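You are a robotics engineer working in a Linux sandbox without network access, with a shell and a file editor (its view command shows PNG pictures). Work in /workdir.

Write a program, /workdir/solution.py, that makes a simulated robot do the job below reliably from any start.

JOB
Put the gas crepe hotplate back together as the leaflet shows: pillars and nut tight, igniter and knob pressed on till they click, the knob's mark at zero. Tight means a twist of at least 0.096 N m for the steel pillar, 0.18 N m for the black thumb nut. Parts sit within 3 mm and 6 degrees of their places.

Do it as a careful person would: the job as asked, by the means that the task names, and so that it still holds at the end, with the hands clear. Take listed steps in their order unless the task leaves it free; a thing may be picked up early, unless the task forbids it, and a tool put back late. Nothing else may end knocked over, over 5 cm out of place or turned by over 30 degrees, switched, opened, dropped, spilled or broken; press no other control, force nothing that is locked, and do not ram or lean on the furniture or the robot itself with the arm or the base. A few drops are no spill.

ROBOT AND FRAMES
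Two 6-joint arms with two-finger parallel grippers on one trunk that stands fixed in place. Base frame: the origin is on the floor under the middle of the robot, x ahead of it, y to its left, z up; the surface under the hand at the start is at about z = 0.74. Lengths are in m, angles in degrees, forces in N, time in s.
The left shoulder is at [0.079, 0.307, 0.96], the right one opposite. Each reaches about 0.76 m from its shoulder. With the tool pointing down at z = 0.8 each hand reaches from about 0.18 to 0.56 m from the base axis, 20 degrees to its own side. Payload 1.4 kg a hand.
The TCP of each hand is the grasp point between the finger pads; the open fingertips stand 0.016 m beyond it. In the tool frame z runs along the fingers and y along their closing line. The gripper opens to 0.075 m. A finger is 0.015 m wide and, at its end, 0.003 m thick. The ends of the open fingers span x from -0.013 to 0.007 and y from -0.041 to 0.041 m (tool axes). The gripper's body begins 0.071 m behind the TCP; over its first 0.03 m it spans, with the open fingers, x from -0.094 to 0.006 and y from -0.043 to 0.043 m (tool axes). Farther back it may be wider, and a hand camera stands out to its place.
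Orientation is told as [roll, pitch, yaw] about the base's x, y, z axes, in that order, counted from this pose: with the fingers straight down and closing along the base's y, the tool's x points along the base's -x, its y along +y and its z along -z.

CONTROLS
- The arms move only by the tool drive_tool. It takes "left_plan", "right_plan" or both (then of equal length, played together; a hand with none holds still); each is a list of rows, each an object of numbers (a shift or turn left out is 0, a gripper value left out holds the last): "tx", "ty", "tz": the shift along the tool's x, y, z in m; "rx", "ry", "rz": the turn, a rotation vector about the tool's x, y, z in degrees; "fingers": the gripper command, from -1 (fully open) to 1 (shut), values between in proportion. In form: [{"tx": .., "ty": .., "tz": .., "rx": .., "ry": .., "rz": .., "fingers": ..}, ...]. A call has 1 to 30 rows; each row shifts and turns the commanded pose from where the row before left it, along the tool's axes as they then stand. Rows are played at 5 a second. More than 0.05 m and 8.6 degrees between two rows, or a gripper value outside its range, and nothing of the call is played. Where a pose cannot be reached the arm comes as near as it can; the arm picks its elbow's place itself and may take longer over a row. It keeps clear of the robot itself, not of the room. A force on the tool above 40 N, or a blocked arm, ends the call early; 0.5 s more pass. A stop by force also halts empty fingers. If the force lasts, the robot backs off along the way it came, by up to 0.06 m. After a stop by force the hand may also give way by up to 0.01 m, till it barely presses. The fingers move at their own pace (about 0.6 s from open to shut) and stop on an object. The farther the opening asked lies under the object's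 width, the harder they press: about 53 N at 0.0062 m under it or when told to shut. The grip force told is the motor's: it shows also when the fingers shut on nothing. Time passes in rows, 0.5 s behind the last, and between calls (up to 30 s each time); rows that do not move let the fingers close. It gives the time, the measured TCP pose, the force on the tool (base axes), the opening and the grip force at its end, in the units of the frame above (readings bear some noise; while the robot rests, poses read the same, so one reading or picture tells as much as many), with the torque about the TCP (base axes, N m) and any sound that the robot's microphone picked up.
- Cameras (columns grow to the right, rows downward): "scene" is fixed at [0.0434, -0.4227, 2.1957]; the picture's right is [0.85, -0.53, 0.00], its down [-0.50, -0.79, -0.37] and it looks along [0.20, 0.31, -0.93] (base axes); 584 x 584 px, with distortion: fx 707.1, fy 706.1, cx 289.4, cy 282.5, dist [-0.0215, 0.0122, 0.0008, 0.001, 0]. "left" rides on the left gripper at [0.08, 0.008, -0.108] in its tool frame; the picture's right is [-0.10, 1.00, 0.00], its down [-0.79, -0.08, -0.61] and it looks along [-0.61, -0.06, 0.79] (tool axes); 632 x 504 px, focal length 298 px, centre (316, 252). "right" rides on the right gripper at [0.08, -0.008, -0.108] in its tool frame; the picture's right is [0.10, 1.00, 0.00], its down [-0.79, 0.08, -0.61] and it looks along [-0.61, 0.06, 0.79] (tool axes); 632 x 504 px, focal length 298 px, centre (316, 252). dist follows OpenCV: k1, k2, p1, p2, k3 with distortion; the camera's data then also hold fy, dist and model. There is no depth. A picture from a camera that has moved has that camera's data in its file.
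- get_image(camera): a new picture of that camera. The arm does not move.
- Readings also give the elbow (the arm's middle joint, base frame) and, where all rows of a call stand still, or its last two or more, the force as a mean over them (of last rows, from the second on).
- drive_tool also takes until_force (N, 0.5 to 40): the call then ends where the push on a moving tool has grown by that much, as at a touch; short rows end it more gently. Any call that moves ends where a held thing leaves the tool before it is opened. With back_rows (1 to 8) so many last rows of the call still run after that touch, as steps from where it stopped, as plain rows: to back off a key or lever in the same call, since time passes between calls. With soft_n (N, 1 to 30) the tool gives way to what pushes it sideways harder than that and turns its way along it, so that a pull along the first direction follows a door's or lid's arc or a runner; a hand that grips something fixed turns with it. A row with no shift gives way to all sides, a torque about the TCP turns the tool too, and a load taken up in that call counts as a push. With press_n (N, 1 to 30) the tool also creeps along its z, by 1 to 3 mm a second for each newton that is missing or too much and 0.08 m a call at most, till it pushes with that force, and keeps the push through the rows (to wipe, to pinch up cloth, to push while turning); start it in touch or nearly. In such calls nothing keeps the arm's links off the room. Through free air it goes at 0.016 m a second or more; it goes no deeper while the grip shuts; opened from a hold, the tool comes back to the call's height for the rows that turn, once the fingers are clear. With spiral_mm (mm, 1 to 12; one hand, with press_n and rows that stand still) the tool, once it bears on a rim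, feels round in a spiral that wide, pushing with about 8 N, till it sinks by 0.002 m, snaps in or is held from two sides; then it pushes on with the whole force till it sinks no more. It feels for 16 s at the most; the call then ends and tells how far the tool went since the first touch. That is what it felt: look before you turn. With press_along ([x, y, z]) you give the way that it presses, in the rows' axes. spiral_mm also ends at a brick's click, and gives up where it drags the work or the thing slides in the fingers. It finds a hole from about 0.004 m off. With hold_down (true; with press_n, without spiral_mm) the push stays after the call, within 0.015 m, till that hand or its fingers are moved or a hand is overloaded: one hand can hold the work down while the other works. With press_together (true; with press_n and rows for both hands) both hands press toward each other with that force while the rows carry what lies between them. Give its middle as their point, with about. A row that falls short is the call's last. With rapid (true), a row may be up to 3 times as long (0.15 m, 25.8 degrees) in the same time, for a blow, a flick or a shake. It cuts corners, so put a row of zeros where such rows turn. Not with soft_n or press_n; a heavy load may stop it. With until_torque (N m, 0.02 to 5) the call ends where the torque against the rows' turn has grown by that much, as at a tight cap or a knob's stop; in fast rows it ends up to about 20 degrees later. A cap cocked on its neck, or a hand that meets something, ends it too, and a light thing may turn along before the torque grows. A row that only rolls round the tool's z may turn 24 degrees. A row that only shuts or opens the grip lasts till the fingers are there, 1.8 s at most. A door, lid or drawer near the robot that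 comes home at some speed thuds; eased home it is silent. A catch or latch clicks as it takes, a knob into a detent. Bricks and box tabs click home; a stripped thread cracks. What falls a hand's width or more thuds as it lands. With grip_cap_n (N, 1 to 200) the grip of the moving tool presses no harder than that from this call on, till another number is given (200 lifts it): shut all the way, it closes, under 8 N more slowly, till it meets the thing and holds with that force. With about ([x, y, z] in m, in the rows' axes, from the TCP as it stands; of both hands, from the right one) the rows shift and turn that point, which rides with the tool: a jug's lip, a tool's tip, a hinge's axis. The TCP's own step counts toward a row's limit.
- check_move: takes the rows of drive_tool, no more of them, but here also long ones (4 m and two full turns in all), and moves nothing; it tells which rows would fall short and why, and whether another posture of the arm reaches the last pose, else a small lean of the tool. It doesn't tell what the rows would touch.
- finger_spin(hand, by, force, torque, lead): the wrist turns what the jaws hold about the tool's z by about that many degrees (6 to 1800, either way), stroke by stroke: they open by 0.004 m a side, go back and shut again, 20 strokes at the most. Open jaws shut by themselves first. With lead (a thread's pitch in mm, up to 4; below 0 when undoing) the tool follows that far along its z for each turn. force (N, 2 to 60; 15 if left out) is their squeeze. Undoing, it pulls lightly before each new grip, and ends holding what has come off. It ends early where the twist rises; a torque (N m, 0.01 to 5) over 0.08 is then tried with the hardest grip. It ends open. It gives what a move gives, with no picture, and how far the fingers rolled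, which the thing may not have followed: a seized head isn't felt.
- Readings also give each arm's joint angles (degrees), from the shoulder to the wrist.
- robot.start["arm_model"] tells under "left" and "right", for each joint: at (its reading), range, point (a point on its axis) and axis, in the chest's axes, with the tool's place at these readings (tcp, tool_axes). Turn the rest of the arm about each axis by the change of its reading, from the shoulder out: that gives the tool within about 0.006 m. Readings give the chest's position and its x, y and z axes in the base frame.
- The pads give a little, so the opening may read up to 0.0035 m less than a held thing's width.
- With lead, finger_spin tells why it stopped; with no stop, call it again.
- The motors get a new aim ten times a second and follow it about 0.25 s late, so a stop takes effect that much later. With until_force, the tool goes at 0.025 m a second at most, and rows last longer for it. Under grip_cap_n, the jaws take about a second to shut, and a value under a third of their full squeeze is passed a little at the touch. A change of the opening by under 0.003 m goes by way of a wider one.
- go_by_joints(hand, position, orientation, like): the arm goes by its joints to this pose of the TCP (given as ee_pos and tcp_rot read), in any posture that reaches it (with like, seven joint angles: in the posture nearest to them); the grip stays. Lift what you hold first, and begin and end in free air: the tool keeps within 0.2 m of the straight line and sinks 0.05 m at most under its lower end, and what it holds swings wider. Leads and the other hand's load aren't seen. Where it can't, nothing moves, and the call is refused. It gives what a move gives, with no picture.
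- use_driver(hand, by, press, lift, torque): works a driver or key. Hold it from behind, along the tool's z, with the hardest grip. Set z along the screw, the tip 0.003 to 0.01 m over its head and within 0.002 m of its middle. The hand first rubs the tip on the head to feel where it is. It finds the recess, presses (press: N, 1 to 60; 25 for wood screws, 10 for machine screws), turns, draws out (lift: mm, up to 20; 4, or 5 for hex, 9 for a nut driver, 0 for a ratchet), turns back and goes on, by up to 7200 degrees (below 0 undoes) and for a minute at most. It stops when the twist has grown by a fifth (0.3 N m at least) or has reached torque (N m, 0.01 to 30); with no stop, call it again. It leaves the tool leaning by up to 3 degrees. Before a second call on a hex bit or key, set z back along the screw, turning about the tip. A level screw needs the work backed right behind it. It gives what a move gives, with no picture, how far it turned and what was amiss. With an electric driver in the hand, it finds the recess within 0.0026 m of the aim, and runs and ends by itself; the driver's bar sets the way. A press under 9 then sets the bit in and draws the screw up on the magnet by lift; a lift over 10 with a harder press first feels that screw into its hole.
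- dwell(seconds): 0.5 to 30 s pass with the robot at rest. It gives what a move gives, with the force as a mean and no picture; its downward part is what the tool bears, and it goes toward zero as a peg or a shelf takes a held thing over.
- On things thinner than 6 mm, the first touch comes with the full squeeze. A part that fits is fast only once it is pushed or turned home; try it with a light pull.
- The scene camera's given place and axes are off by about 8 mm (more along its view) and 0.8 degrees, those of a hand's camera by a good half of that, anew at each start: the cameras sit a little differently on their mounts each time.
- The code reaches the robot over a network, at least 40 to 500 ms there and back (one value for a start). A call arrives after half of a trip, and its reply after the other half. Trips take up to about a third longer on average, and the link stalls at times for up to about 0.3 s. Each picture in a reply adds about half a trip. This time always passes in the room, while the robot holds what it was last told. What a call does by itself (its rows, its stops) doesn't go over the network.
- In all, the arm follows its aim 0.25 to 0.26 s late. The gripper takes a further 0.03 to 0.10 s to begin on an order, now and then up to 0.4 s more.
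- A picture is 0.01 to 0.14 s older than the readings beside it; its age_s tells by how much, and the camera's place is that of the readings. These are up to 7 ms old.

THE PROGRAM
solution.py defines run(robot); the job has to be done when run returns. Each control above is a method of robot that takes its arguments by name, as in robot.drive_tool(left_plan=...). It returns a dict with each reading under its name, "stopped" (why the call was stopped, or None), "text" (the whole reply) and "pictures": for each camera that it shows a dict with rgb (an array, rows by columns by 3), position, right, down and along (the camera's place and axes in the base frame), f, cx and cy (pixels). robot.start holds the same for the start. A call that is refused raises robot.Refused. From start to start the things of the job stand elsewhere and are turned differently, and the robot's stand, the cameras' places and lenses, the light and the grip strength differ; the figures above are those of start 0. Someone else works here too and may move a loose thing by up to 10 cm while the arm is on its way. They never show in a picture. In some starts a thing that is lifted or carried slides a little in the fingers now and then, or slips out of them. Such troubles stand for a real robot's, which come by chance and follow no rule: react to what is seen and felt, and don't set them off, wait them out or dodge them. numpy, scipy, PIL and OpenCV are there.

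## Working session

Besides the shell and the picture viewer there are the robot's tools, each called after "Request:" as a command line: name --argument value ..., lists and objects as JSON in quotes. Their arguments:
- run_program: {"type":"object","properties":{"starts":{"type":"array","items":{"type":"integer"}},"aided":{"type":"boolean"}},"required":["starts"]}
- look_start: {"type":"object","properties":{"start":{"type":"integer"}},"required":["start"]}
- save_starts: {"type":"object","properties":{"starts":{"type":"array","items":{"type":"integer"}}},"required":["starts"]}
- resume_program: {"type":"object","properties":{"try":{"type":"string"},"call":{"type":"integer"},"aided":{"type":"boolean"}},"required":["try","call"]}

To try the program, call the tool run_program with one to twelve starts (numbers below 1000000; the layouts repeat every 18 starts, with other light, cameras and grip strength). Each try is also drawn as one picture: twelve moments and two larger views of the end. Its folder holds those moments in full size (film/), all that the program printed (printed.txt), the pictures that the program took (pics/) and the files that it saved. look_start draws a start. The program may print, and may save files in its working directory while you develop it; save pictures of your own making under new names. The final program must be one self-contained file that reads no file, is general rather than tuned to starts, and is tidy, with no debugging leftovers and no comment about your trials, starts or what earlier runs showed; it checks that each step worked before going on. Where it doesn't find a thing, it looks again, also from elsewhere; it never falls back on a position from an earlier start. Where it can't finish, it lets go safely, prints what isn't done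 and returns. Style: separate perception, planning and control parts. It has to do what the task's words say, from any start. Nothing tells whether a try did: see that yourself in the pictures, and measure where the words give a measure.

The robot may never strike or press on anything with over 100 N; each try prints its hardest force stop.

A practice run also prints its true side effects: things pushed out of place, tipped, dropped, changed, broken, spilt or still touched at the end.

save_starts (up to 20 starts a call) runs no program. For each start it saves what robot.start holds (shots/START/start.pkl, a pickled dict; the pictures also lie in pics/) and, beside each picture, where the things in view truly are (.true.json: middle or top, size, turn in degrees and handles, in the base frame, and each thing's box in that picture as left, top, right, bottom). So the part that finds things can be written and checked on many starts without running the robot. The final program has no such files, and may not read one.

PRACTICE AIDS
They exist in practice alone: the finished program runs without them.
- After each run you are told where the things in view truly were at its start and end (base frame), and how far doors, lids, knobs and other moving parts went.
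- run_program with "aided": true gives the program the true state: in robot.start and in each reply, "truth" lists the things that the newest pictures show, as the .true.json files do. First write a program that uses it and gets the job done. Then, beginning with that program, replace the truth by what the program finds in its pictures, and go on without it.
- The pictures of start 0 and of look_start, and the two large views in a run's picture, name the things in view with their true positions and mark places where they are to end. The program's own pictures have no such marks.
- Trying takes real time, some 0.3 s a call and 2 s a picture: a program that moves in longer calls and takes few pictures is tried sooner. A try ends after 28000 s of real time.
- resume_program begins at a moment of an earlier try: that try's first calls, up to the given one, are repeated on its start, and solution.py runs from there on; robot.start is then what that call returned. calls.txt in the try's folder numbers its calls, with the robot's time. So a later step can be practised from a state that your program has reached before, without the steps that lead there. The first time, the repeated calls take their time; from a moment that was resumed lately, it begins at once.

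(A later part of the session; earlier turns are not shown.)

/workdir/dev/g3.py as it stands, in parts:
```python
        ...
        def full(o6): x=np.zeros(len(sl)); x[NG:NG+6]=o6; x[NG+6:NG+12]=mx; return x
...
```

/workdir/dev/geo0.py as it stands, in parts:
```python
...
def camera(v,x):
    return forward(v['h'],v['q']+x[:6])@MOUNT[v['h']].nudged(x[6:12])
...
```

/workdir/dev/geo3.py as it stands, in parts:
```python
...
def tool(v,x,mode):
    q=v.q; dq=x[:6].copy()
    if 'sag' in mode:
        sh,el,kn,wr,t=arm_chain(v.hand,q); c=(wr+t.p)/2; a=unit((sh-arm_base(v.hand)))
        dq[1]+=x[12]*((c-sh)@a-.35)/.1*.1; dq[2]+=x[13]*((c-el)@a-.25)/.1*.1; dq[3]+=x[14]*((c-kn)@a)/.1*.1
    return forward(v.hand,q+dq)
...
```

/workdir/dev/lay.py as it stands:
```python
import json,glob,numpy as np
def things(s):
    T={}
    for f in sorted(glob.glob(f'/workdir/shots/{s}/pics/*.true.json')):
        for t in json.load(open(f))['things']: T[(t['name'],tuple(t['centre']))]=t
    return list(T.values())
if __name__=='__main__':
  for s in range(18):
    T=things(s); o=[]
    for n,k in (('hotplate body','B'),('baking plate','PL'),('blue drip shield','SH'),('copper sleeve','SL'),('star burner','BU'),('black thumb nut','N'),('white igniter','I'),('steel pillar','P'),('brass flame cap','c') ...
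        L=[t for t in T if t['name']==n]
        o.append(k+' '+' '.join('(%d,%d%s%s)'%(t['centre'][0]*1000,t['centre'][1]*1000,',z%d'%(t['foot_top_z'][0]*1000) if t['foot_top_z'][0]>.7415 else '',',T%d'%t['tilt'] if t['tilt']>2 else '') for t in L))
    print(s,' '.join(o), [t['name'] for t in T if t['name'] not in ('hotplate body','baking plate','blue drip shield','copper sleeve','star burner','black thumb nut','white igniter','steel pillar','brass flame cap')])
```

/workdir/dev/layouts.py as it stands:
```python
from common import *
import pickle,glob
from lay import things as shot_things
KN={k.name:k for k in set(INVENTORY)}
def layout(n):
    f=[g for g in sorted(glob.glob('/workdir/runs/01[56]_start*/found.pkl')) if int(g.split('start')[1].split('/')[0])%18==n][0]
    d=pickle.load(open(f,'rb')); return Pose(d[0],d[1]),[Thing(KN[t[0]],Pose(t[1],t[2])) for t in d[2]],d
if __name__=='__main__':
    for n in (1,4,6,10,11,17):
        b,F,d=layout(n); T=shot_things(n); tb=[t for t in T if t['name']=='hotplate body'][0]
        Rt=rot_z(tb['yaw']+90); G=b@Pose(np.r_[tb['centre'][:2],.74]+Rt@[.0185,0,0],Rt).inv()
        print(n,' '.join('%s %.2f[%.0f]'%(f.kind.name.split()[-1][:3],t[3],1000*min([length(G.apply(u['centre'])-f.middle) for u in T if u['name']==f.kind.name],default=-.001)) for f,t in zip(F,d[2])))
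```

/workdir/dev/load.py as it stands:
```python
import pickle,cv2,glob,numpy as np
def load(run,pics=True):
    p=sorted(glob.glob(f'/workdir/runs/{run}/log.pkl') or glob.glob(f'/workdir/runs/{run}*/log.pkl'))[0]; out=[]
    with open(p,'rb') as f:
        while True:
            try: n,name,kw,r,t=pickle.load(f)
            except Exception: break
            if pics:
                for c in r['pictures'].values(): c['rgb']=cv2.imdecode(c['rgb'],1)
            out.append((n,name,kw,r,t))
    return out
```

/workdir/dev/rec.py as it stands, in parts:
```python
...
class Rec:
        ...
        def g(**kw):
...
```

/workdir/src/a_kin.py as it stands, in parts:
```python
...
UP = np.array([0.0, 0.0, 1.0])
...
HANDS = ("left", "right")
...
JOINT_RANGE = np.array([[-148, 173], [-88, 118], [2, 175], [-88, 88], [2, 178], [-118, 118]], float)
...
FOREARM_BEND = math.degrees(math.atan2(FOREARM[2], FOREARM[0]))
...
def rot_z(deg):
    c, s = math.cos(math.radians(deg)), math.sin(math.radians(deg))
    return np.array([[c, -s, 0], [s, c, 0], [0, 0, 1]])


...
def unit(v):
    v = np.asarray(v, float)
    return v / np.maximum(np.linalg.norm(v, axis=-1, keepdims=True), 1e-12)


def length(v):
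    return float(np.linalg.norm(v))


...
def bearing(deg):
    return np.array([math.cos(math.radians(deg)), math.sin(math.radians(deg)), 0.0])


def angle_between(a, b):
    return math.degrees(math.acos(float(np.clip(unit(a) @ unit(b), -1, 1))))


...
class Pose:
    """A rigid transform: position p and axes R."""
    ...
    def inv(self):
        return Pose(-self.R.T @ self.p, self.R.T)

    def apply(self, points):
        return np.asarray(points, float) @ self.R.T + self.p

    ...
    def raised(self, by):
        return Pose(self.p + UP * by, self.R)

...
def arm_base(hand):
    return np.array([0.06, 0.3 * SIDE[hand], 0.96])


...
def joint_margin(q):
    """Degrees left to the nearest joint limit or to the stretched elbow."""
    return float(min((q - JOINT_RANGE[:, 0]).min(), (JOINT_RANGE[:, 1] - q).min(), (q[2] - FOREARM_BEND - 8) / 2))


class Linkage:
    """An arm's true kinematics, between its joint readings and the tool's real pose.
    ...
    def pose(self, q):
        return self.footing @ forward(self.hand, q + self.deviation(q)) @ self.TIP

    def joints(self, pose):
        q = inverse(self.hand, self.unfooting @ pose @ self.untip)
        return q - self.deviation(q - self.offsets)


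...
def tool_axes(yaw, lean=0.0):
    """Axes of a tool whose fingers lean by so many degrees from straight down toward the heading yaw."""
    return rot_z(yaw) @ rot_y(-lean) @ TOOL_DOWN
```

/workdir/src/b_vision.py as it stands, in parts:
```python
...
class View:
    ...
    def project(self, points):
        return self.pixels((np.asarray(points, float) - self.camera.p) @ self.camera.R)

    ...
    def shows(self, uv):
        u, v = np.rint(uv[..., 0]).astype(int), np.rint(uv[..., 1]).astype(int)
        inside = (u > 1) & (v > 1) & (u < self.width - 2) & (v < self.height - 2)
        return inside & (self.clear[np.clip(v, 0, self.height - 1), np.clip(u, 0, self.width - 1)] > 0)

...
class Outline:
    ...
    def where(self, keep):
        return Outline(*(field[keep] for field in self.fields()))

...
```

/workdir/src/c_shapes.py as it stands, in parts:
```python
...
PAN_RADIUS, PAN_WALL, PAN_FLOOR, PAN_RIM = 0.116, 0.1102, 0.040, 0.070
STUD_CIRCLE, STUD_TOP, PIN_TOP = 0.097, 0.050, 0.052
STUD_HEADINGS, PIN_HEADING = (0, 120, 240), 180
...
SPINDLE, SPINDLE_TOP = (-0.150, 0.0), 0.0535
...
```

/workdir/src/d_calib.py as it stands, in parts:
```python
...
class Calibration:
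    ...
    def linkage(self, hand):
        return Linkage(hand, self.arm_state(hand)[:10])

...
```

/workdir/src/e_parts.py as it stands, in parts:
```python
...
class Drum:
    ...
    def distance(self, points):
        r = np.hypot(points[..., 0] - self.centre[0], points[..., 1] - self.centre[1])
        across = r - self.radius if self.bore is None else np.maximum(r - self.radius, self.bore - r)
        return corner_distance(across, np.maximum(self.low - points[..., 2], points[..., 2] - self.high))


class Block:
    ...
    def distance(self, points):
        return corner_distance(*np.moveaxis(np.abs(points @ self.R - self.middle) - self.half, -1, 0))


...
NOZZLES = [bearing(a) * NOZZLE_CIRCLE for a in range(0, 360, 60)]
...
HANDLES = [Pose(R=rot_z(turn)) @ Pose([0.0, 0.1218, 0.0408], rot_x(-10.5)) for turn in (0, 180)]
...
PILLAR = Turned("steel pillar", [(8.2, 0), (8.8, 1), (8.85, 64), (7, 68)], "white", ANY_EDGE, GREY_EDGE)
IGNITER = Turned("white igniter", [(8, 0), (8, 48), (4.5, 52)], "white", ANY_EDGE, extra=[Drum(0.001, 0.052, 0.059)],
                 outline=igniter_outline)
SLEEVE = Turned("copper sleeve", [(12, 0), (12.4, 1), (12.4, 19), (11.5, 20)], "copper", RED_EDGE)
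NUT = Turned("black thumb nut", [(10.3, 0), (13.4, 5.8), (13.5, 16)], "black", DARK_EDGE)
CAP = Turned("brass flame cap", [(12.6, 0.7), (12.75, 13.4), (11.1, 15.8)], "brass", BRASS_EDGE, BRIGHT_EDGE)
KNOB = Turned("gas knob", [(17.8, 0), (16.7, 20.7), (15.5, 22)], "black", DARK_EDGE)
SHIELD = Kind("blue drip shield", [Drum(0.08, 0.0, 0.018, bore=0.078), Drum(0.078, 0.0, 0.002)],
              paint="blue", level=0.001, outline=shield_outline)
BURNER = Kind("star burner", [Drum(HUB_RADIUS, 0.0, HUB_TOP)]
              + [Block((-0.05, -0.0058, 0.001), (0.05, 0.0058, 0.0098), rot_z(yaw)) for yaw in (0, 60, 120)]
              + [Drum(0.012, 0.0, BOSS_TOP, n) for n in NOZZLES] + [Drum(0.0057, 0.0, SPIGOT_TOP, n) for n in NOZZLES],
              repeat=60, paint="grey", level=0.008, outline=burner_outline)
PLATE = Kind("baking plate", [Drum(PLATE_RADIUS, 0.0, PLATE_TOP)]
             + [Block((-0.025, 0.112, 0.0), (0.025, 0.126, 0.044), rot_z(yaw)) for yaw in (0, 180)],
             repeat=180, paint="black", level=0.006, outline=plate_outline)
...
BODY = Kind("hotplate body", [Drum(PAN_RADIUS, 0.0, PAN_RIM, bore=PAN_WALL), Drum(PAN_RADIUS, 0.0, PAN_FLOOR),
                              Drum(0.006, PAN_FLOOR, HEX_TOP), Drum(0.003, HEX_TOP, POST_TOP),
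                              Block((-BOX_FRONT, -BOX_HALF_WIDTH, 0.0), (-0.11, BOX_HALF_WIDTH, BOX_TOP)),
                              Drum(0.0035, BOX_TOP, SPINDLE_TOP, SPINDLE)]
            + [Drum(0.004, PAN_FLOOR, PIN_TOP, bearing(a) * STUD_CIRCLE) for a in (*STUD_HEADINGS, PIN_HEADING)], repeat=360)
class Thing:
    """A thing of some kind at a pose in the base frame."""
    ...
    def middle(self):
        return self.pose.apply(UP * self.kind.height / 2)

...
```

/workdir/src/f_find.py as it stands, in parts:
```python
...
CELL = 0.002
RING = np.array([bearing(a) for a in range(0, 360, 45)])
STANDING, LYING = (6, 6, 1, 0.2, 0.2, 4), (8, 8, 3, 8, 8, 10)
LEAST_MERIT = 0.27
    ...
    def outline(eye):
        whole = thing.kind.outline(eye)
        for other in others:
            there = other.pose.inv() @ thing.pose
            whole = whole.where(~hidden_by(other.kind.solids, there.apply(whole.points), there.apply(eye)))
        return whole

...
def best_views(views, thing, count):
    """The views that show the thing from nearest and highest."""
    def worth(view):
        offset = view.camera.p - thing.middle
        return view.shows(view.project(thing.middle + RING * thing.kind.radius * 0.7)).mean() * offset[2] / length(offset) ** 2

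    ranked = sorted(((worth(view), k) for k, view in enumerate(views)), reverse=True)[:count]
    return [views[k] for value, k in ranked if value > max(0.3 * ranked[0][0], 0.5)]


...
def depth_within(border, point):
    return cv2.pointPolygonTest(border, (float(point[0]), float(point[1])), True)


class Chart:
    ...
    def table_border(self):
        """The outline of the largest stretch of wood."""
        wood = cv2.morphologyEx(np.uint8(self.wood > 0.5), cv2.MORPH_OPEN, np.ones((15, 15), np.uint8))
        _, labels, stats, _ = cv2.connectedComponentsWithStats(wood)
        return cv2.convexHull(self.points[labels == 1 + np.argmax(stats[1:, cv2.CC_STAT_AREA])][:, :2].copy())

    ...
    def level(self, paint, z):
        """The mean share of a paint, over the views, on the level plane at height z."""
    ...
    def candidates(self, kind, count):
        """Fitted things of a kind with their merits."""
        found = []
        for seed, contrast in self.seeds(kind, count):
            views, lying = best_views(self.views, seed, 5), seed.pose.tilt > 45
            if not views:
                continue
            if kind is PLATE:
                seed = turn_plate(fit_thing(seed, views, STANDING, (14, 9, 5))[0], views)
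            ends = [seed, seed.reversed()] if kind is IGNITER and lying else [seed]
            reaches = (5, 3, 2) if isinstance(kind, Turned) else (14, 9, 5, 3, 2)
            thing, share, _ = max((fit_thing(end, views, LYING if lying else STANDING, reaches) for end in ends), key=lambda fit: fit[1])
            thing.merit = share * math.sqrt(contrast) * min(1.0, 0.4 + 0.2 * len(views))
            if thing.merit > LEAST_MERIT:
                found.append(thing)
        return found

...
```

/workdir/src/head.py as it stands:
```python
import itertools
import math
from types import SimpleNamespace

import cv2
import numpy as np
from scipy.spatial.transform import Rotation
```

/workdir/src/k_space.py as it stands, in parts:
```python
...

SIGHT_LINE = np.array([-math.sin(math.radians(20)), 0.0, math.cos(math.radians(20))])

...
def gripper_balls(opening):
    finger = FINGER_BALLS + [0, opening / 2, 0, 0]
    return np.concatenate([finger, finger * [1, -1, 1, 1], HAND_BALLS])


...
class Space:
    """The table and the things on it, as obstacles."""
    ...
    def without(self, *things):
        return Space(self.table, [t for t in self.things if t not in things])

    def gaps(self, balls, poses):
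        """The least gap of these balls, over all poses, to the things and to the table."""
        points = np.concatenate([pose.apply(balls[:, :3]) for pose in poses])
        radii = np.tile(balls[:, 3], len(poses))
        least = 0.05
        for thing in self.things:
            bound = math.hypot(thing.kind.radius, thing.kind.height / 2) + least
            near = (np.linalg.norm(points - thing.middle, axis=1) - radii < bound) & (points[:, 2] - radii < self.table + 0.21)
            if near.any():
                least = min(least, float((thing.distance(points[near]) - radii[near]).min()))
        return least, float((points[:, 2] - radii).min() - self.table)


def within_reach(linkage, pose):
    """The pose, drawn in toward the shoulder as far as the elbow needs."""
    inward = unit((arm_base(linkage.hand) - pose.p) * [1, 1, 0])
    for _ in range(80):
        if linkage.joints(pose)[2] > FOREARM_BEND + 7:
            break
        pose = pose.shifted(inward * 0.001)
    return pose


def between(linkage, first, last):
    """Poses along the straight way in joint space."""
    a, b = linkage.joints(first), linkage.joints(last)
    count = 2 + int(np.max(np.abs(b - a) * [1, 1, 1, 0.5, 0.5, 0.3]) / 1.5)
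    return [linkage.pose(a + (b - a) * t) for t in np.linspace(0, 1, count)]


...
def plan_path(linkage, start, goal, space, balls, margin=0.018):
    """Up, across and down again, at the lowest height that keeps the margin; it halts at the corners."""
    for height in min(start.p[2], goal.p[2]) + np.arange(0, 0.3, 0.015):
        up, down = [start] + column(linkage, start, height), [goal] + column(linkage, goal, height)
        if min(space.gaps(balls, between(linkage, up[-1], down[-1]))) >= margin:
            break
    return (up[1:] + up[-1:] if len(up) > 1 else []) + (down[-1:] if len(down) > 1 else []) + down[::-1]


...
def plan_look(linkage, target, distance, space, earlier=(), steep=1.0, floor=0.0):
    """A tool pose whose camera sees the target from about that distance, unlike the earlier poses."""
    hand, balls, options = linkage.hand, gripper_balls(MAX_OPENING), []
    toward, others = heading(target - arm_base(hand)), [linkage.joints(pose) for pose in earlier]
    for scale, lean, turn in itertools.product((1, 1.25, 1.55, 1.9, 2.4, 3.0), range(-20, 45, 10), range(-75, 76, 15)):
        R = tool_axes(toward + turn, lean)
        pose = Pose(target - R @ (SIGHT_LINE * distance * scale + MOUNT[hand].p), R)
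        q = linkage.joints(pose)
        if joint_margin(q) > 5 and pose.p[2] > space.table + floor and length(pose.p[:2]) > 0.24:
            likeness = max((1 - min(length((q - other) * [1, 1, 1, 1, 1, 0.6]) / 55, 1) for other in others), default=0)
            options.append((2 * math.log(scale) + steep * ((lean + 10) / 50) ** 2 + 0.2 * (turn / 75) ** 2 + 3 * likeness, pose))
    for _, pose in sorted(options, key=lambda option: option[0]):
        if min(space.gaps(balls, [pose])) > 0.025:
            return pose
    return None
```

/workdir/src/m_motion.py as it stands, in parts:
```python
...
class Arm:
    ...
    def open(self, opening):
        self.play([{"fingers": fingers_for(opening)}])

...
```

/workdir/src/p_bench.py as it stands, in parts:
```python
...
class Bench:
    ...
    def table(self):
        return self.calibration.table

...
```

```bash
cd /workdir; python3 - <<'E'
p='src/f_find.py'; s=open(p).read()
s=s.replace('''        """The outline of the largest stretch of wood."""''','''        """The outline round the large stretches of wood."""''')
s=s.replace('''        return cv2.convexHull(self.points[labels == 1 + np.argmax(stats[1:, cv2.CC_STAT_AREA])][:, :2].copy())''','''        large = (labels > 0) & (stats[labels, cv2.CC_STAT_AREA] > 0.25 * stats[1:, cv2.CC_STAT_AREA].max())
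        return cv2.convexHull(self.points[large][:, :2].copy())''')
s=s.replace('''        offset = view.camera.p - thing.middle
        return view.shows(view.project(thing.middle + RING * thing.kind.radius * 0.7)).mean() * offset[2] / length(offset) ** 2
''','''        offset = view.camera.p - thing.pose.p
        return view.shows(view.project(points)).mean() * offset[2] / length(offset) ** 2
''').replace('''    """The views that show the thing from nearest and highest."""
''','''    """The views that show the thing from nearest and highest."""
    points = thing.pose.apply(thing.kind.outline(np.array([0.1, 0.0, 0.3])).points)

''').replace("RING = np.array([bearing(a) for a in range(0, 360, 45)])\n","")
s=s.replace("* min(1.0, 0.4 + 0.2 * len(views))","* min(1.0, 0.5 + 0.2 * len(views))")
open(p,'w').write(s)
p='src/e_parts.py'; s=open(p).read()
s=s.replace('''DARK_EDGE)
SHIELD''','''DARK_EDGE, repeat=360)
SHIELD''')
open(p,'w').write(s)
E
cat > src/l_plan.py <<'E'
# ======================================================================================
# Planning: holds, and the legs by which a part gets to its seat
# ======================================================================================

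YAWS = np.arange(0, 360, 10)
STAGING_COST = 2.5

# For each kind: the width between the pads, the height of the fingertips over its foot, and the grip force.
GRIPS = {PILLAR: (0.018, 0.040, 35), IGNITER: (0.016, 0.031, 25), SLEEVE: (0.025, 0.005, 20), NUT: (0.027, 0.0055, 25),
         CAP: (0.0255, 0.004, 20), KNOB: (0.035, 0.006, 30), BURNER: (0.036, 0.0118, 45), SHIELD: (0.002, 0.006, 55),
         PLATE: (0.005, None, 200)}


class Hold:
    """A way to hold a part: the tool's pose in the part's frame, before a turn about the part's axis."""

    def __init__(self, kind, tool, cost=0.0):
        self.kind, self.tool, self.cost = kind, tool, cost
        self.width, _, self.force = GRIPS[kind]
        self.opening = self.width + (0.014 if kind in (SHIELD, PLATE) else 0.012)

    def at(self, pose, yaw):
        return pose @ Pose(R=rot_z(yaw)) @ self.tool


def pinch(point, lean, pad):
    """The leaning tool that has a point (x, z) of its pads at this point."""
    R = tool_axes(0, lean)
    return Pose(point - R @ [pad[0], 0.0, pad[1]], R)


def holds_of(kind):
    height = GRIPS[kind][1]
    if kind in (PILLAR, IGNITER):
        return [Hold(kind, pinch(UP * height, lean, (-0.003, 0.017 if abs(lean) < 60 else 0.012)))
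                for lean in (-90, -45, -40, -20, -10, 0, 10, 20, 30, 37, 44, 50, 55, 90)]
    if kind is PLATE:
        return [Hold(kind, HANDLES[0] @ Pose(R=rot_z(turn)) @ pinch(np.array([x, 0, -0.031]), lean, (-0.002, 0.0165)), abs(lean - 20) / 30)
                for turn in (0, 180) for x in (HANDLE_LEG,) for lean in (5, 15, 25, 35, 45)]
    corners = [(lean, (-0.003 + 0.007 * np.clip(lean / 30, -1, 1), 0.017)) for lean in (-20, -10, 0, 10, 20, 30, 37, 44, 50, 54)]
    if kind is SHIELD:
        return [Hold(kind, pinch(np.array([0, y, height]), lean, pad)) for lean, pad in corners for y in (-0.0785, 0.0785)]
    return [Hold(kind, pinch(UP * height, lean, pad)) for lean, pad in corners]


HOLDS = {kind: holds_of(kind) for kind in GRIPS}


def tool_cost(linkage, tool, balls, space, rises=(0.0, 0.02, 0.045)):
    """How awkward it is to bring the tool straight down to this pose; infinite if it cannot be done."""
    lean = angle_between(tool.R[:, 2], -UP)
    margin = joint_margin(linkage.joints(tool)) if lean < 60 else 0
    if margin < 1.5 or joint_margin(linkage.joints(tool.raised(rises[-1]))) < 1.5:
        return math.inf
    gap, floor = space.gaps(balls, [tool.raised(rise) for rise in rises])
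    if gap < 0.001 or floor < 0.0015:
        return math.inf
    crowding = max(0.0, 0.26 - length(tool.apply([0.05, 0.0, -0.1])[:2])) / 0.05
    return (lean / 35) ** 2 + (max(0.0, 14 - margin) / 9) ** 2 + (max(0.0, 0.008 - gap) / 0.004) ** 2 + crowding ** 2


def levelled(pose):
    """The pose of a lying round part, rolled so that its y axis is level."""
    y = unit(np.cross(UP, pose.R[:, 2]))
    return Pose(pose.p, np.c_[np.cross(y, pose.R[:, 2]), y, pose.R[:, 2]]) if pose.tilt > 45 else pose


def hold_costs(linkage, kind, pose, space):
    """The cost of each hold, at each yaw, on a part with this pose."""
    costs = np.full((len(HOLDS[kind]), len(YAWS)), math.inf)
    if length((pose.p - arm_base(linkage.hand))[:2]) < 0.74 + kind.radius:
        for row, hold in enumerate(HOLDS[kind]):
            balls = gripper_balls(hold.opening)
            for column_, yaw in enumerate(YAWS):
                if yaw % 180 == 0 or (pose.tilt < 45 and kind is not PLATE):
                    costs[row, column_] = hold.cost + tool_cost(linkage, hold.at(pose, yaw), balls, space)
    return costs


def best_leg(kind, first, second):
    """The cheapest hold that suits both tables of costs: its cost, its row, and its yaw at either end."""
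    period = kind.repeat // 10 or 1
    first, second = (costs.reshape(len(costs), -1, period) for costs in (first, second))
    total = first.min(1) + second.min(1)
    row, offset = np.unravel_index(np.argmin(total), total.shape)
    return (total[row, offset], row, *(YAWS[np.argmin(costs[row, :, offset]) * period + offset] for costs in (first, second)))


class Leg:
    """One carry of a part by one hand, to its seat or to a stop on the table."""

    def __init__(self, hand, thing, goal, final, cost, row, pick_yaw, place_yaw):
        self.hand, self.thing, self.goal, self.final, self.cost = hand, thing, goal, final, cost
        self.hold, self.pick_yaw, self.place_yaw = HOLDS[thing.kind][row], pick_yaw, place_yaw


def free_spots(kind, space, border, hands, count):
    """Places on the table, well apart, where a part can be left between two legs."""
    points = np.array([(x, y, space.table) for x in np.arange(0.2, 0.72, 0.02) for y in np.arange(-0.6, 0.6, 0.02)])
    room = np.min([thing.distance(points + UP * 0.004) for thing in space.things], 0) - kind.radius
    room = np.minimum(room, [depth_within(border, point) - kind.radius + 0.01 for point in points])
    reach = np.max([np.linalg.norm((points - arm_base(hand))[:, :2], axis=1) for hand in hands], 0)
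    worth = np.where((room > 0.012) & (reach < 0.68), np.minimum(room, 0.06) - 0.25 * np.abs(reach - 0.45), -math.inf)
    spots = []
    while len(spots) < count and np.isfinite(worth.max()):
        spots.append(points[np.argmax(worth)])
        worth[np.linalg.norm(points - spots[-1], axis=1) < 0.05] = -math.inf
    return spots


def plan_leg(linkages, thing, seat, space, border):
    """The first leg of the best way from where a part is to its seat, or None."""
    kind, space = thing.kind, space.without(thing)
    thing.pose = levelled(thing.pose)
    picks = {hand: hold_costs(linkages[hand], kind, thing.pose, space) for hand in HANDS}
    places = {hand: hold_costs(linkages[hand], kind, seat, space) for hand in HANDS}
    legs = [Leg(hand, thing, seat, True, *best_leg(kind, picks[hand], places[hand])) for hand in HANDS]
    for first, second in itertools.product(HANDS, HANDS):
        if picks[first].min() + places[second].min() + STAGING_COST + 1 > min(leg.cost for leg in legs):
            continue
        for spot in free_spots(kind, space, border, (first, second), 8):
            stops = {hand: hold_costs(linkages[hand], kind, Pose(spot), space) for hand in {first, second}}
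            for steps in range(kind.repeat // 10 or 1):
                there, onward = (np.roll(stops[hand], -steps, 1) for hand in (first, second))
                leg = Leg(first, thing, Pose(spot, rot_z(10 * steps)), False, *best_leg(kind, picks[first], there))
                leg.cost += STAGING_COST + best_leg(kind, onward, places[second])[0]
                legs.append(leg)
    best = min(legs, key=lambda leg: leg.cost)
    return best if np.isfinite(best.cost) else None


def plan_stroke(linkage, kind, pose, space):
    """The hold with the widest free swing about a part's axis, and the yaws at which its strokes begin and end."""
    options = []
    for hold in HOLDS[kind]:
        balls = gripper_balls(hold.opening)
        costs = np.array([tool_cost(linkage, hold.at(pose, yaw), balls, space, (0.0,)) for yaw in range(0, 360, 5)])
        free = costs < min(costs.min() + 1.6, 1e9)
        for start in np.nonzero(free & ~np.roll(free, 1))[0]:
            run = int(np.argmin(np.roll(free, -start)))
            options.append((math.log(run) - 0.25 * costs.min(), hold, 5 * (start + run - 1), 5 * start))
    return max(options, key=lambda option: option[0])[1:] if options else None
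E
cat >> src/e_parts.py <<'E'


# Where the parts sit, in the body's frame.
SEATS = {PILLAR: [Pose(bearing(a) * STUD_CIRCLE + UP * PAN_FLOOR) for a in STUD_HEADINGS],
         IGNITER: [Pose(bearing(PIN_HEADING) * STUD_CIRCLE + UP * PAN_FLOOR)],
         SHIELD: [Pose(UP * PAN_FLOOR)], SLEEVE: [Pose(UP * 0.042)], BURNER: [Pose(UP * 0.062, rot_z(30))], NUT: [Pose(UP * 0.080)],
         CAP: [Pose(rot_z(30) @ nozzle + UP * 0.074) for nozzle in NOZZLES],
         PLATE: [Pose(UP * 0.108)], KNOB: [Pose([*SPINDLE, 0.041], rot_z(180))]}
E
cd dev; python3 p6.py 43 48 | cut -c1-400; cat > p14.py <<'E'
from layouts import *
import time
L={h:Linkage(h,np.zeros(10)) for h in HANDS}
def lean(T): return round(angle_between(T.R[:,2],-UP))
for n in map(int,sys.argv[1:]):
    b,F,d=layout(n); t0=time.time(); o=[]
    border=np.float32(b.apply([[-.25,-.6,0],[.4,-.6,0],[.4,.6,0],[-.25,.6,0]])[:,None,:2])
    for kind,seats in SEATS.items():
        todo=[t for t in F if t.kind is kind]
        for seat in seats:
            if not todo: o.append('MISSING'); continue
            th=min(todo,key=lambda t:t.middle[0]); todo.remove(th); S=b@seat; txt=kind.name.split()[-1][:3]+':'
            if kind is KNOB: th.pose=th.pose@Pose(R=rot_z(n*100))
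            for k in range(3):
                sp=Space(b.p[2],F+[Thing(BODY,b)]); g=plan_leg(L,th,S,sp,border)
                if g is None: txt+='NONE'; break
                txt+='%s%d/%d'%(g.hand[0],lean(g.hold.at(th.pose,g.pick_yaw)),lean(g.hold.at(g.goal,g.place_yaw)))+('(%.1f)'%g.cost if g.final else '>'); th.pose=g.goal
                if g.final: break
            th.pose=S
            if kind in(PILLAR,NUT):
                st=[plan_stroke(L[h],kind,S,sp.without(th)) for h in HANDS]; txt+='['+','.join('%d@%d'%(x[1]-x[2],lean(x[0].tool)) if x else '-' for x in st)+']'
            o.append(txt)
    print(n,' '.join(o),'%.0fs'%(time.time()-t0),flush=True)
E
export OMP_NUM_THREADS=1; (python3 p14.py 0 1 2 3 4 5 6 7 8 > /tmp/a.txt 2>&1 &  python3 p14.py 9 10 11 12 13 14 15 16 17 > /tmp/b.txt 2>&1; wait); cat /tmp/a.txt /tmp/b.txt
```

```text
43 18 lea 0.50[-1] pla 0.61[3] shi 0.44[2] bur 0.50[4] boa 0.45[-1] cap 0.60[1] cap 0.59[2] cap 0.58[3] cap 0.58[3] cap 0.49[3] cap 0.32[1] sle 0.51[1] nut 0.59[1] kno 0.57[-1] ign 0.47L[6] pil 0.46[4] pil 0.43b[4] pil 0.43[4] time 20
48 17 lea 0.48[-1] pla 0.57[2] shi 0.56[4] bur 0.40[4] boa 0.58[-1] cap 0.79[3] cap 0.74[3] cap 0.65[3] cap 0.61[3] cap 0.60[3] cap 0.45[3] sle 0.80[3] nut 0.71[6] kno 0.35[-1] pil 0.51[3] pil 0.46b[5] ign 0.46b[4] time 18
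Still running in the background as job /tmp/bash_jobs.1000/57e0a58c787e (pid 4218).
```

```bash
cat /tmp/a.txt /tmp/b.txt
```

```text
0 pil:l10/10(0.3)[150@20,115@44] pil:l0/0(0.0)[245@10,125@30] pil:NONE[235@0,235@0] ign:l10/10(0.8) shi:r0/0(0.4) sle:r44/44(4.0) bur:r10/10(0.2) nut:r10/10(0.7)[235@0,165@20] cap:l30/30(1.5) cap:r30/30(1.5) cap:l0/0(0.0) cap:l0/0(0.0) cap:r0/0(0.0) cap:r20/20(0.7) pla:l18/18(0.9) kno:l0/0(0.4) 61s
1 pil:l0/0(0.0)[230@10,55@50] pil:l0/0(0.0)[240@0,80@50] pil:l0/0(0.0)[245@10,230@10] ign:l10/10(0.8) shi:l0/0(0.4) sle:r37/37(3.1) bur:r37/37(2.2) nut:l50/50(4.5)[235@0,100@44] cap:NONE cap:NONE cap:l0/0(0.0) cap:l0/0(0.0) cap:NONE cap:l0/0(0.0) pla:l19/18(0.9) kno:l10/10(0.6) 81s
2 pil:NONE[-,-] pil:l30/30(1.7)[100@37,65@55] pil:l20/20>r30/30(1.8)[75@55,105@44] ign:l30/30(3.0) shi:r44/44(3.7) sle:r50/50(5.0) bur:r50/50(4.1) nut:r50/50(4.6)[70@54,65@54] cap:l54/54(5.7) cap:l44/44(3.2) cap:l44/44(3.2) cap:r37/37(2.2) cap:r44/44(3.3) cap:NONE pla:l46/46(5.1) kno:l10/10(0.9) 73s
3 pil:l44/44(3.2)[85@50,65@50] pil:l0/0(0.0)[225@10,110@44] pil:l20/20(1.2)[125@37,230@10] ign:NONE shi:r0/0(0.4) sle:NONE bur:r30/30(1.5) nut:r50/50(4.5)[130@37,120@44] cap:l30/30(1.5) cap:l10/10(0.2) cap:r20/20(1.5) cap:l10/10(0.4) cap:r20/20(1.2) cap:r37/37(2.2) pla:l36/36(3.1) kno:l0/0(0.4) 105s
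4 pil:l37/37(2.2)[95@44,115@44] pil:l0/0(0.0)[235@0,155@20] pil:l20/20(0.8)[125@30,235@0] ign:l0/0(1.0) shi:r0/0(0.4) sle:r30/30(2.7) bur:r0/0(0.0) nut:r20/20(1.2)[145@30,225@10] cap:l20/20(1.0) cap:r30/30(1.5) cap:r0/0(0.0) cap:r0/0(0.0) cap:r54/54(5.0) cap:r54/54(4.8) pla:l18/18(0.9) kno:l0/0(0.1) 49s
5 pil:l0/0(0.0)[235@0,100@44] pil:l0/0(0.0)[250@10,115@44] pil:l0/0(0.0)[240@0,235@0] ign:l10/10(0.8) shi:r0/0(0.4) sle:l0/0(0.8) bur:r20/20(0.7) nut:r20/20(1.4)[240@0,130@30] cap:l0/0(0.0) cap:l20/20(0.8) cap:l0/0(0.0) cap:l0/0(0.0) cap:r30/30(1.5) cap:r20/20(1.4) pla:l18/18(0.9) kno:l20/20(2.1) 57s
6 pil:l0/0(0.1)[230@10,30@50] pil:l0/0(0.0)[245@10,55@50] pil:l0/0(0.0)[245@10,135@20] ign:l10/10(0.8) shi:l0/0(0.4) sle:r37/37(3.1) bur:l30/30(1.5) nut:r50/50(4.5)[235@0,105@54] cap:l0/0(0.0) cap:l0/0(0.0) cap:l0/0(0.0) cap:r30/30(1.5) cap:r30/30(1.5) cap:l44/44(3.2) pla:l18/18(0.9) kno:l10/10(0.5) 32s
7 pil:l10/10(0.3)[145@30,95@44] pil:l0/0(0.0)[245@10,120@37] pil:l0/0(0.0)[235@0,235@0] ign:NONE shi:r0/0(0.4) sle:r10/10(1.5) bur:r10/10(0.3) nut:r37/37(3.0)[235@0,140@30] cap:l0/0(0.0) cap:l0/0(0.0) cap:r10/10(0.2) cap:r10/10(0.2) cap:l37/37(3.1) cap:r30/30(1.5) pla:l18/18(0.9) kno:r0/0(0.2) 71s
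9 pil:r30/30(1.9)[90@44,110@44] pil:l0/0(0.0)[235@0,150@20] pil:NONE[115@30,235@0] ign:l0/0(1.0) shi:r0/0(0.4) sle:r0/0(0.8) bur:r0/0(0.0) nut:r37/37(2.8)[135@30,225@10] cap:r30/30(1.5) cap:l20/20(0.7) cap:r0/0(0.0) cap:r0/0(0.0) cap:r0/0(0.0) cap:r20/20(0.7) pla:l18/18(0.9) kno:l0/0(0.4) 63s
10 pil:l30/30(1.6)[105@44,85@50] pil:l0/0(0.0)[235@0,115@44] pil:l10/10(0.2)[170@20,230@10] ign:l0/0(1.0) shi:r0/0(0.4) sle:r37/37(3.1) bur:r30/30(1.5) nut:r30/30(1.8)[225@10,120@37] cap:l37/37(2.2) cap:l0/0(0.0) cap:r20/20(0.7) cap:r10/10(0.3) cap:r37/37(2.2) cap:r44/44(3.2) pla:l18/18(0.9) kno:l0/0(0.4) 21s
11 pil:l20/20(0.6)[135@30,95@44] pil:l0/0(0.0)[245@10,120@37] pil:l0/0(0.0)[235@0,235@0] ign:l10/10(0.8) shi:r0/0(0.4) sle:r10/10(1.5) bur:r10/10(0.3) nut:r44/44(3.7)[235@0,140@30] cap:l0/0(0.0) cap:l20/20(0.9) cap:l0/0(0.0) cap:r10/10(0.2) cap:r0/0(0.0) cap:r20/20(1.1) pla:l18/18(0.9) kno:l0/0(0.4) 28s
12 pil:l10/10(0.2)[165@20,25@50] pil:l0/0(0.0)[250@10,60@50] MISSING ign:l10/10(0.8) shi:r20/20(1.8) sle:l0/0(0.8) bur:l10/10(0.2) nut:r44/44(3.6)[235@0,95@50] cap:l0/0(0.0) cap:l0/0(0.0) cap:l0/0(0.0) cap:l0/0(0.0) cap:l0/0(0.0) cap:l54/54(5.9) pla:l18/18(1.2) kno:l20/20(1.3) 27s
13 pil:r37/37(2.2)[20@55,95@44] pil:l10/10(0.2)[135@20,165@20] pil:l0/0>r0/0(0.0)[60@44,235@0] ign:r20/20(1.8) shi:r0/0(0.4) sle:r0/0(1.0) bur:r44/44(3.2) nut:NONE[90@44,155@30] cap:r30/30(1.5) cap:r20/20(0.9) cap:r0/0(0.0) cap:r0/0(0.0) cap:r0/0(0.0) cap:r30/30(1.5) pla:l27/27(1.5) kno:l0/0(0.1) 73s
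14 pil:l30/30(1.5)[110@30,85@50] pil:NONE[245@10,110@44] pil:l0/0(0.0)[225@10,235@0] ign:l10/10(0.8) shi:r44/44(3.6) sle:r30/30(2.3) bur:r30/30(1.5) nut:r30/30(1.8)[230@10,120@37] cap:l0/0(0.1) cap:l30/30(1.6) cap:l10/10(0.4) cap:r10/10(0.3) cap:r10/10(0.3) cap:r54/54(6.3) pla:l18/18(0.9) kno:l10/10(0.5) 80s
15 pil:l44/44(3.2)[70@50,50@50] pil:l0/0(0.0)[225@10,110@44] pil:l30/30(1.6)[105@37,230@10] ign:NONE shi:r0/0(0.5) sle:NONE bur:r30/30(1.5) nut:NONE[115@37,110@44] cap:l37/37(2.2) cap:l30/30(1.5) cap:r30/30(1.5) cap:r20/20(0.7) cap:r30/30(1.5) cap:r37/37(2.3) pla:l27/27(1.5) kno:l0/0(0.4) 144s
16 pil:l37/37(2.2)[105@44,-] pil:l0/0(0.0)[235@0,20@55] pil:l0/0(0.0)[225@10,110@44] ign:l0/0(1.0) shi:r50/50(7.0) sle:NONE bur:r50/50(4.4) nut:r54/54(5.3)[230@10,55@54] cap:l20/20(1.2) cap:l0/0(0.1) cap:l30/30(1.9) cap:l0/0(0.0) cap:l30/30(2.1) cap:l44/44(3.2) pla:l36/36(3.2) kno:l20/20(1.3) 49s
17 pil:r44/44(3.2)[30@50,90@44] pil:l10/10(0.2)[145@20,155@20] pil:l0/0>r0/0(0.0)[60@44,235@0] ign:r20/20(1.8) shi:r0/0(0.4) sle:r50/50(5.6) bur:r10/10(0.2) nut:r30/30(1.8)[105@50,150@30] cap:r30/30(1.5) cap:NONE cap:r0/0(0.0) cap:r0/0(0.0) cap:r0/0(0.0) cap:r30/30(1.5) pla:l27/27(1.5) kno:l0/0(0.1) 78s
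```

```bash
cd /workdir; kill -- -$(cat /tmp/bash_jobs.1000/57e0a58c787e/pid) 2>/dev/null; python3 - <<'E'
p='src/k_space.py'; s=open(p).read()
a=s.index('    def gaps('); b=s.index('def within_reach')
s=s[:a]+'''    def gaps(self, balls, poses):
        """For each pose, the least gap of these balls to the things, and that to the table."""
        points = np.array([pose.apply(balls[:, :3]) for pose in poses])
        radii = np.broadcast_to(balls[:, 3], points.shape[:2])
        gaps, above = np.full(radii.shape, FAR), points[..., 2] - radii - self.table
        for thing in self.things:
            if thing.pose.tilt < 45:
                near = ((above < thing.pose.p[2] - self.table + thing.kind.height + FAR)
                        & (np.hypot(*np.moveaxis(points[..., :2] - thing.pose.p[:2], -1, 0)) - radii < thing.kind.radius + FAR))
            else:
                near = np.linalg.norm(points - thing.middle, axis=-1) - radii < thing.kind.height + FAR
            if near.any():
                gaps[near] = np.minimum(gaps[near], thing.distance(points[near]) - radii[near])
        return gaps.min(1), above.min(1)

    def clearance(self, balls, poses):
        return float(np.min(self.gaps(balls, poses)))


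'''+s[b:]
s=s.replace("min(space.gaps(balls, between(linkage, up[-1], down[-1])))","space.clearance(balls, between(linkage, up[-1], down[-1]))").replace("min(space.gaps(balls, [pose]))","space.clearance(balls, [pose])")
s=s.replace("SIGHT_LINE =","FAR = 0.03\nSIGHT_LINE =")
open(p,'w').write(s)
p='src/l_plan.py'; s=open(p).read()
a=s.index('def tool_cost('); b=s.index('def levelled')
s=s[:a]+'''def tool_costs(linkage, tools, balls, space, rises=(0.0, 0.02, 0.045)):
    """How awkward it is to bring the tool straight down to each pose; infinite where it cannot be done."""
    leans = np.array([angle_between(tool.R[:, 2], -UP) for tool in tools])
    margins = np.array([joint_margin(linkage.joints(tool)) if lean < 60 else 0 for tool, lean in zip(tools, leans)])
    costs, good = np.full(len(tools), math.inf), np.nonzero(margins > 1.5)[0]
    if len(good):
        gap, floor = (np.reshape(gaps, (len(good), -1)).min(1)
                      for gaps in space.gaps(balls, [tools[k].raised(rise) for k in good for rise in rises]))
        crowding = np.array([0.26 - length(tools[k].apply([0.05, 0.0, -0.1])[:2]) for k in good])
        cost = np.sum(np.maximum([leans[good] / 35, (14 - margins[good]) / 9, (0.008 - gap) / 0.004, crowding / 0.05], 0) ** 2, 0)
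        costs[good] = np.where((gap > 0.001) & (floor > 0.0015), cost, math.inf)
    return costs


'''+s[b:]
a=s.index('    if length((pose.p - arm_base'); b=s.index('def best_leg')
s=s[:a]+'''    used = slice(None, None, 1 if pose.tilt < 45 and kind is not PLATE else len(YAWS) // 2)
    if length((pose.p - arm_base(linkage.hand))[:2]) < 0.74 + kind.radius:
        for row, hold in enumerate(HOLDS[kind]):
            tools = [hold.at(pose, yaw) for yaw in YAWS[used]]
            costs[row, used] = hold.cost + tool_costs(linkage, tools, gripper_balls(hold.opening), space)
    return costs


'''+s[b:]
s=s.replace("np.array([tool_cost(linkage, hold.at(pose, yaw), balls, space, (0.0,)) for yaw in range(0, 360, 5)])","tool_costs(linkage, [hold.at(pose, yaw) for yaw in range(0, 360, 5)], balls, space, (0.0,))")
open(p,'w').write(s)
E
cd dev; cat > p15.py <<'E'
from layouts import *
import cProfile
L={h:Linkage(h,np.zeros(10)) for h in HANDS}
b,F,d=layout(1)
for f in F: print(f.kind.name,np.round(b.inv().apply(f.pose.p)*1000),round(f.pose.yaw))
sp=Space(b.p[2],F+[Thing(BODY,b)])
for t in F:
    if t.kind is CAP: print([hold_costs(L[h],CAP,t.pose,sp.without(t)).min() for h in HANDS])
for S in SEATS[CAP]: print([hold_costs(L[h],CAP,b@S,sp).min() for h in HANDS])
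cProfile.run('for S in SEATS[CAP]: hold_costs(L["left"],CAP,b@S,sp)',sort='cumtime')
E
python3 p15.py | head -60 | cut -c1-150
```

```text
leaflet [193. 311.   0.] -2
baking plate [ 46. 286.   3.] 2
blue drip shield [  47. -246.    1.] 0
star burner [ -58. -457.   -2.] 21
peg board [-170.  334.   -1.] 177
copper sleeve [ 240. -402.    0.] 0
gas knob [-155.  176.   -1.] 0
black thumb nut [ 255. -143.   -1.] 0
white igniter [-109.  309.    0.] 0
steel pillar [-156.  464.   -1.] 0
steel pillar [-188.  330.   10.] 0
steel pillar [-229.  348.   -1.] 0
brass flame cap [-238. -173.   -3.] 0
brass flame cap [-108. -341.   -2.] 0
brass flame cap [-150. -205.   -2.] 0
brass flame cap [-109. -258.   -2.] 0
brass flame cap [ -88. -154.    0.] 0
brass flame cap [-217. -116.   -3.] 0
[np.float64(inf), np.float64(inf)]
[np.float64(inf), np.float64(inf)]
[np.float64(6.519339316119067e-07), np.float64(6.519339316119067e-07)]
[np.float64(4.2575667967904444e-07), np.float64(4.2575667967904444e-07)]
[np.float64(8.362848479274431e-07), np.float64(8.362848479274431e-07)]
[np.float64(inf), np.float64(inf)]
[np.float64(0.0), np.float64(1.88209705347434)]
[np.float64(0.0), np.float64(1.621832922922361)]
[np.float64(0.0), np.float64(1.117551020408163)]
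[np.float64(0.0), np.float64(0.4383887574505648)]
[np.float64(0.0), np.float64(0.7277574322023751)]
[np.float64(0.0), np.float64(1.117551020408163)]
         355638 function calls in 1.768 seconds

   Ordered by: cumulative time

   ncalls  tottime  percall  cumtime  percall filename:lineno(function)
        1    0.000    0.000    1.768    1.768 {built-in method builtins.exec}
        1    0.000    0.000    1.768    1.768 <string>:1(<module>)
        6    0.007    0.001    1.767    0.295 l_plan.py:69(hold_costs)
       60    0.042    0.001    1.661    0.028 l_plan.py:49(tool_costs)
       60    0.581    0.010    1.009    0.017 k_space.py:54(gaps)
     2160    0.020    0.000    0.324    0.000 a_kin.py:187(joints)
     3306    0.044    0.000    0.295    0.000 a_kin.py:66(angle_between)
     2160    0.082    0.000    0.182    0.000 a_kin.py:139(inverse)
     6612    0.062    0.000    0.178    0.000 a_kin.py:45(unit)
      114    0.004    0.000    0.150    0.001 e_parts.py:186(distance)
     1146    0.005    0.000    0.139    0.000 a_kin.py:115(tilt)
     8646    0.089    0.000    0.124    0.000 a_kin.py:82(__matmul__)
     7881    0.072    0.000    0.123    0.000 _linalg.py:2623(norm)
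     5466    0.024    0.000    0.107    0.000 fromnumeric.py:2241(clip)
      540    0.054    0.000    0.096    0.000 e_parts.py:17(distance)
     2160    0.011    0.000    0.095    0.000 l_plan.py:22(at)
     5646    0.009    0.000    0.085    0.000 fromnumeric.py:51(_wrapfunc)
    13140    0.082    0.000    0.082    0.000 {method 'reduce' of 'numpy.ufunc' objects}
    38364    0.075    0.000    0.075    0.000 {built-in method numpy.array}
     5466    0.022    0.000    0.071    0.000 {method 'clip' of 'numpy.generic' objects}
     5166    0.066    0.000    0.070    0.000 a_kin.py:88(apply)
    14709    0.020    0.000    0.060    0.000 a_kin.py:78(__init__)
     1254    0.018    0.000    0.060    0.000 numeric.py:1482(moveaxis)
     2160    0.046    0.000    0.054    0.000 a_kin.py:177(deviation)
      654    0.015    0.000    0.054    0.000 e_parts.py:5(corner_distance)Exception ignored on flushing sys.stdout:
BrokenPipeError: [Errno 32] Broken pipe
```

```bash
cd /workdir/dev; cat > p16.py <<'E'
from common import *
L=Linkage('right',np.zeros(10)); base=arm_base('right')
def reach(R,pad,opening,zmin=None,floor=.002):
    balls=gripper_balls(opening); P=(balls[:,:3]-pad)@R.T; z=max(floor-(P[:,2]-balls[:,3]).min(),zmin or 0)
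    lo,hi=.5,.85
    def ok(d):
        q=L.joints(Pose(np.array([base[0]+d,base[1],.74+z])-R@pad,R)); return (q-JOINT_RANGE[:,0]).min()>1 and (JOINT_RANGE[:,1]-q).min()>1 and q[2]>FOREARM_BEND+8
    if not ok(.62): return 0,z
    lo=.62
    for _ in range(11):
        m=(lo+hi)/2
        if ok(m): lo=m
        else: hi=m
    return lo,z
res=[]
for lean in range(46,80,2):
  for roll in range(0,121,6):
    for yaw in (-10,0,10):
      for sg in (1,-1):
        R=tool_axes(yaw,lean)@rot_z(sg*roll); tau=math.degrees(math.asin(abs(R[2,1])))
        for name,op,pad in (('pinch',.033,np.array([.002,0,.016])),('closed',0.,np.array([.002,0,.017]))):
            d,z=reach(R,pad,op); res.append((name,tau,z,d,lean,sg*roll,yaw))
for t in (5,12,20,28,36,45):
    print('pinch',t,max((r for r in res if r[0]=='pinch' and r[1]<=t and r[2]+.0125*math.sin(math.radians(r[1]))<.019),key=lambda r:r[3]))
for z in (.005,.008,.012,.016,.02,.024):
    print('closed',z,max((r for r in res if r[0]=='closed' and r[2]<=z),key=lambda r:r[3]))
E
python3 p16.py
```

```text
pinch 5 ('pinch', 0.0, np.float64(0.014862229966820278), 0.730283203125, 58, 0, 0)
pinch 12 ('pinch', 10.155431505612974, np.float64(0.016534891277894394), 0.7308447265625, 58, 12, 0)
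pinch 20 ('pinch', 10.155431505612974, np.float64(0.016534891277894394), 0.7308447265625, 58, 12, 0)
pinch 28 ('pinch', 25.088904462477394, np.float64(0.013291693830659559), 0.735, 58, 30, -10)
pinch 36 ('pinch', 25.088904462477394, np.float64(0.013291693830659559), 0.735, 58, 30, -10)
pinch 45 ('pinch', 25.088904462477394, np.float64(0.013291693830659559), 0.735, 58, 30, -10)
closed 0.005 ('closed', 56.00000000000001, np.float64(0.004184363455361816), 0.7520703124999999, 56, 90, -10)
closed 0.008 ('closed', 58.00000000000001, np.float64(0.005576655312580449), 0.75611328125, 58, 90, -10)
closed 0.012 ('closed', 59.99999999999999, np.float64(0.00953332099679079), 0.7601562499999999, 60, 90, -10)
closed 0.016 ('closed', 62.0, np.float64(0.013496646987289217), 0.7638623046874999, 62, 90, -10)
closed 0.02 ('closed', 64.00000000000001, np.float64(0.017461804581859856), 0.7672314453125, 64, 90, -10)
closed 0.024 ('closed', 65.08349125692867, np.float64(0.023939167803937567), 0.770712890625, 68, 78, -10)
```

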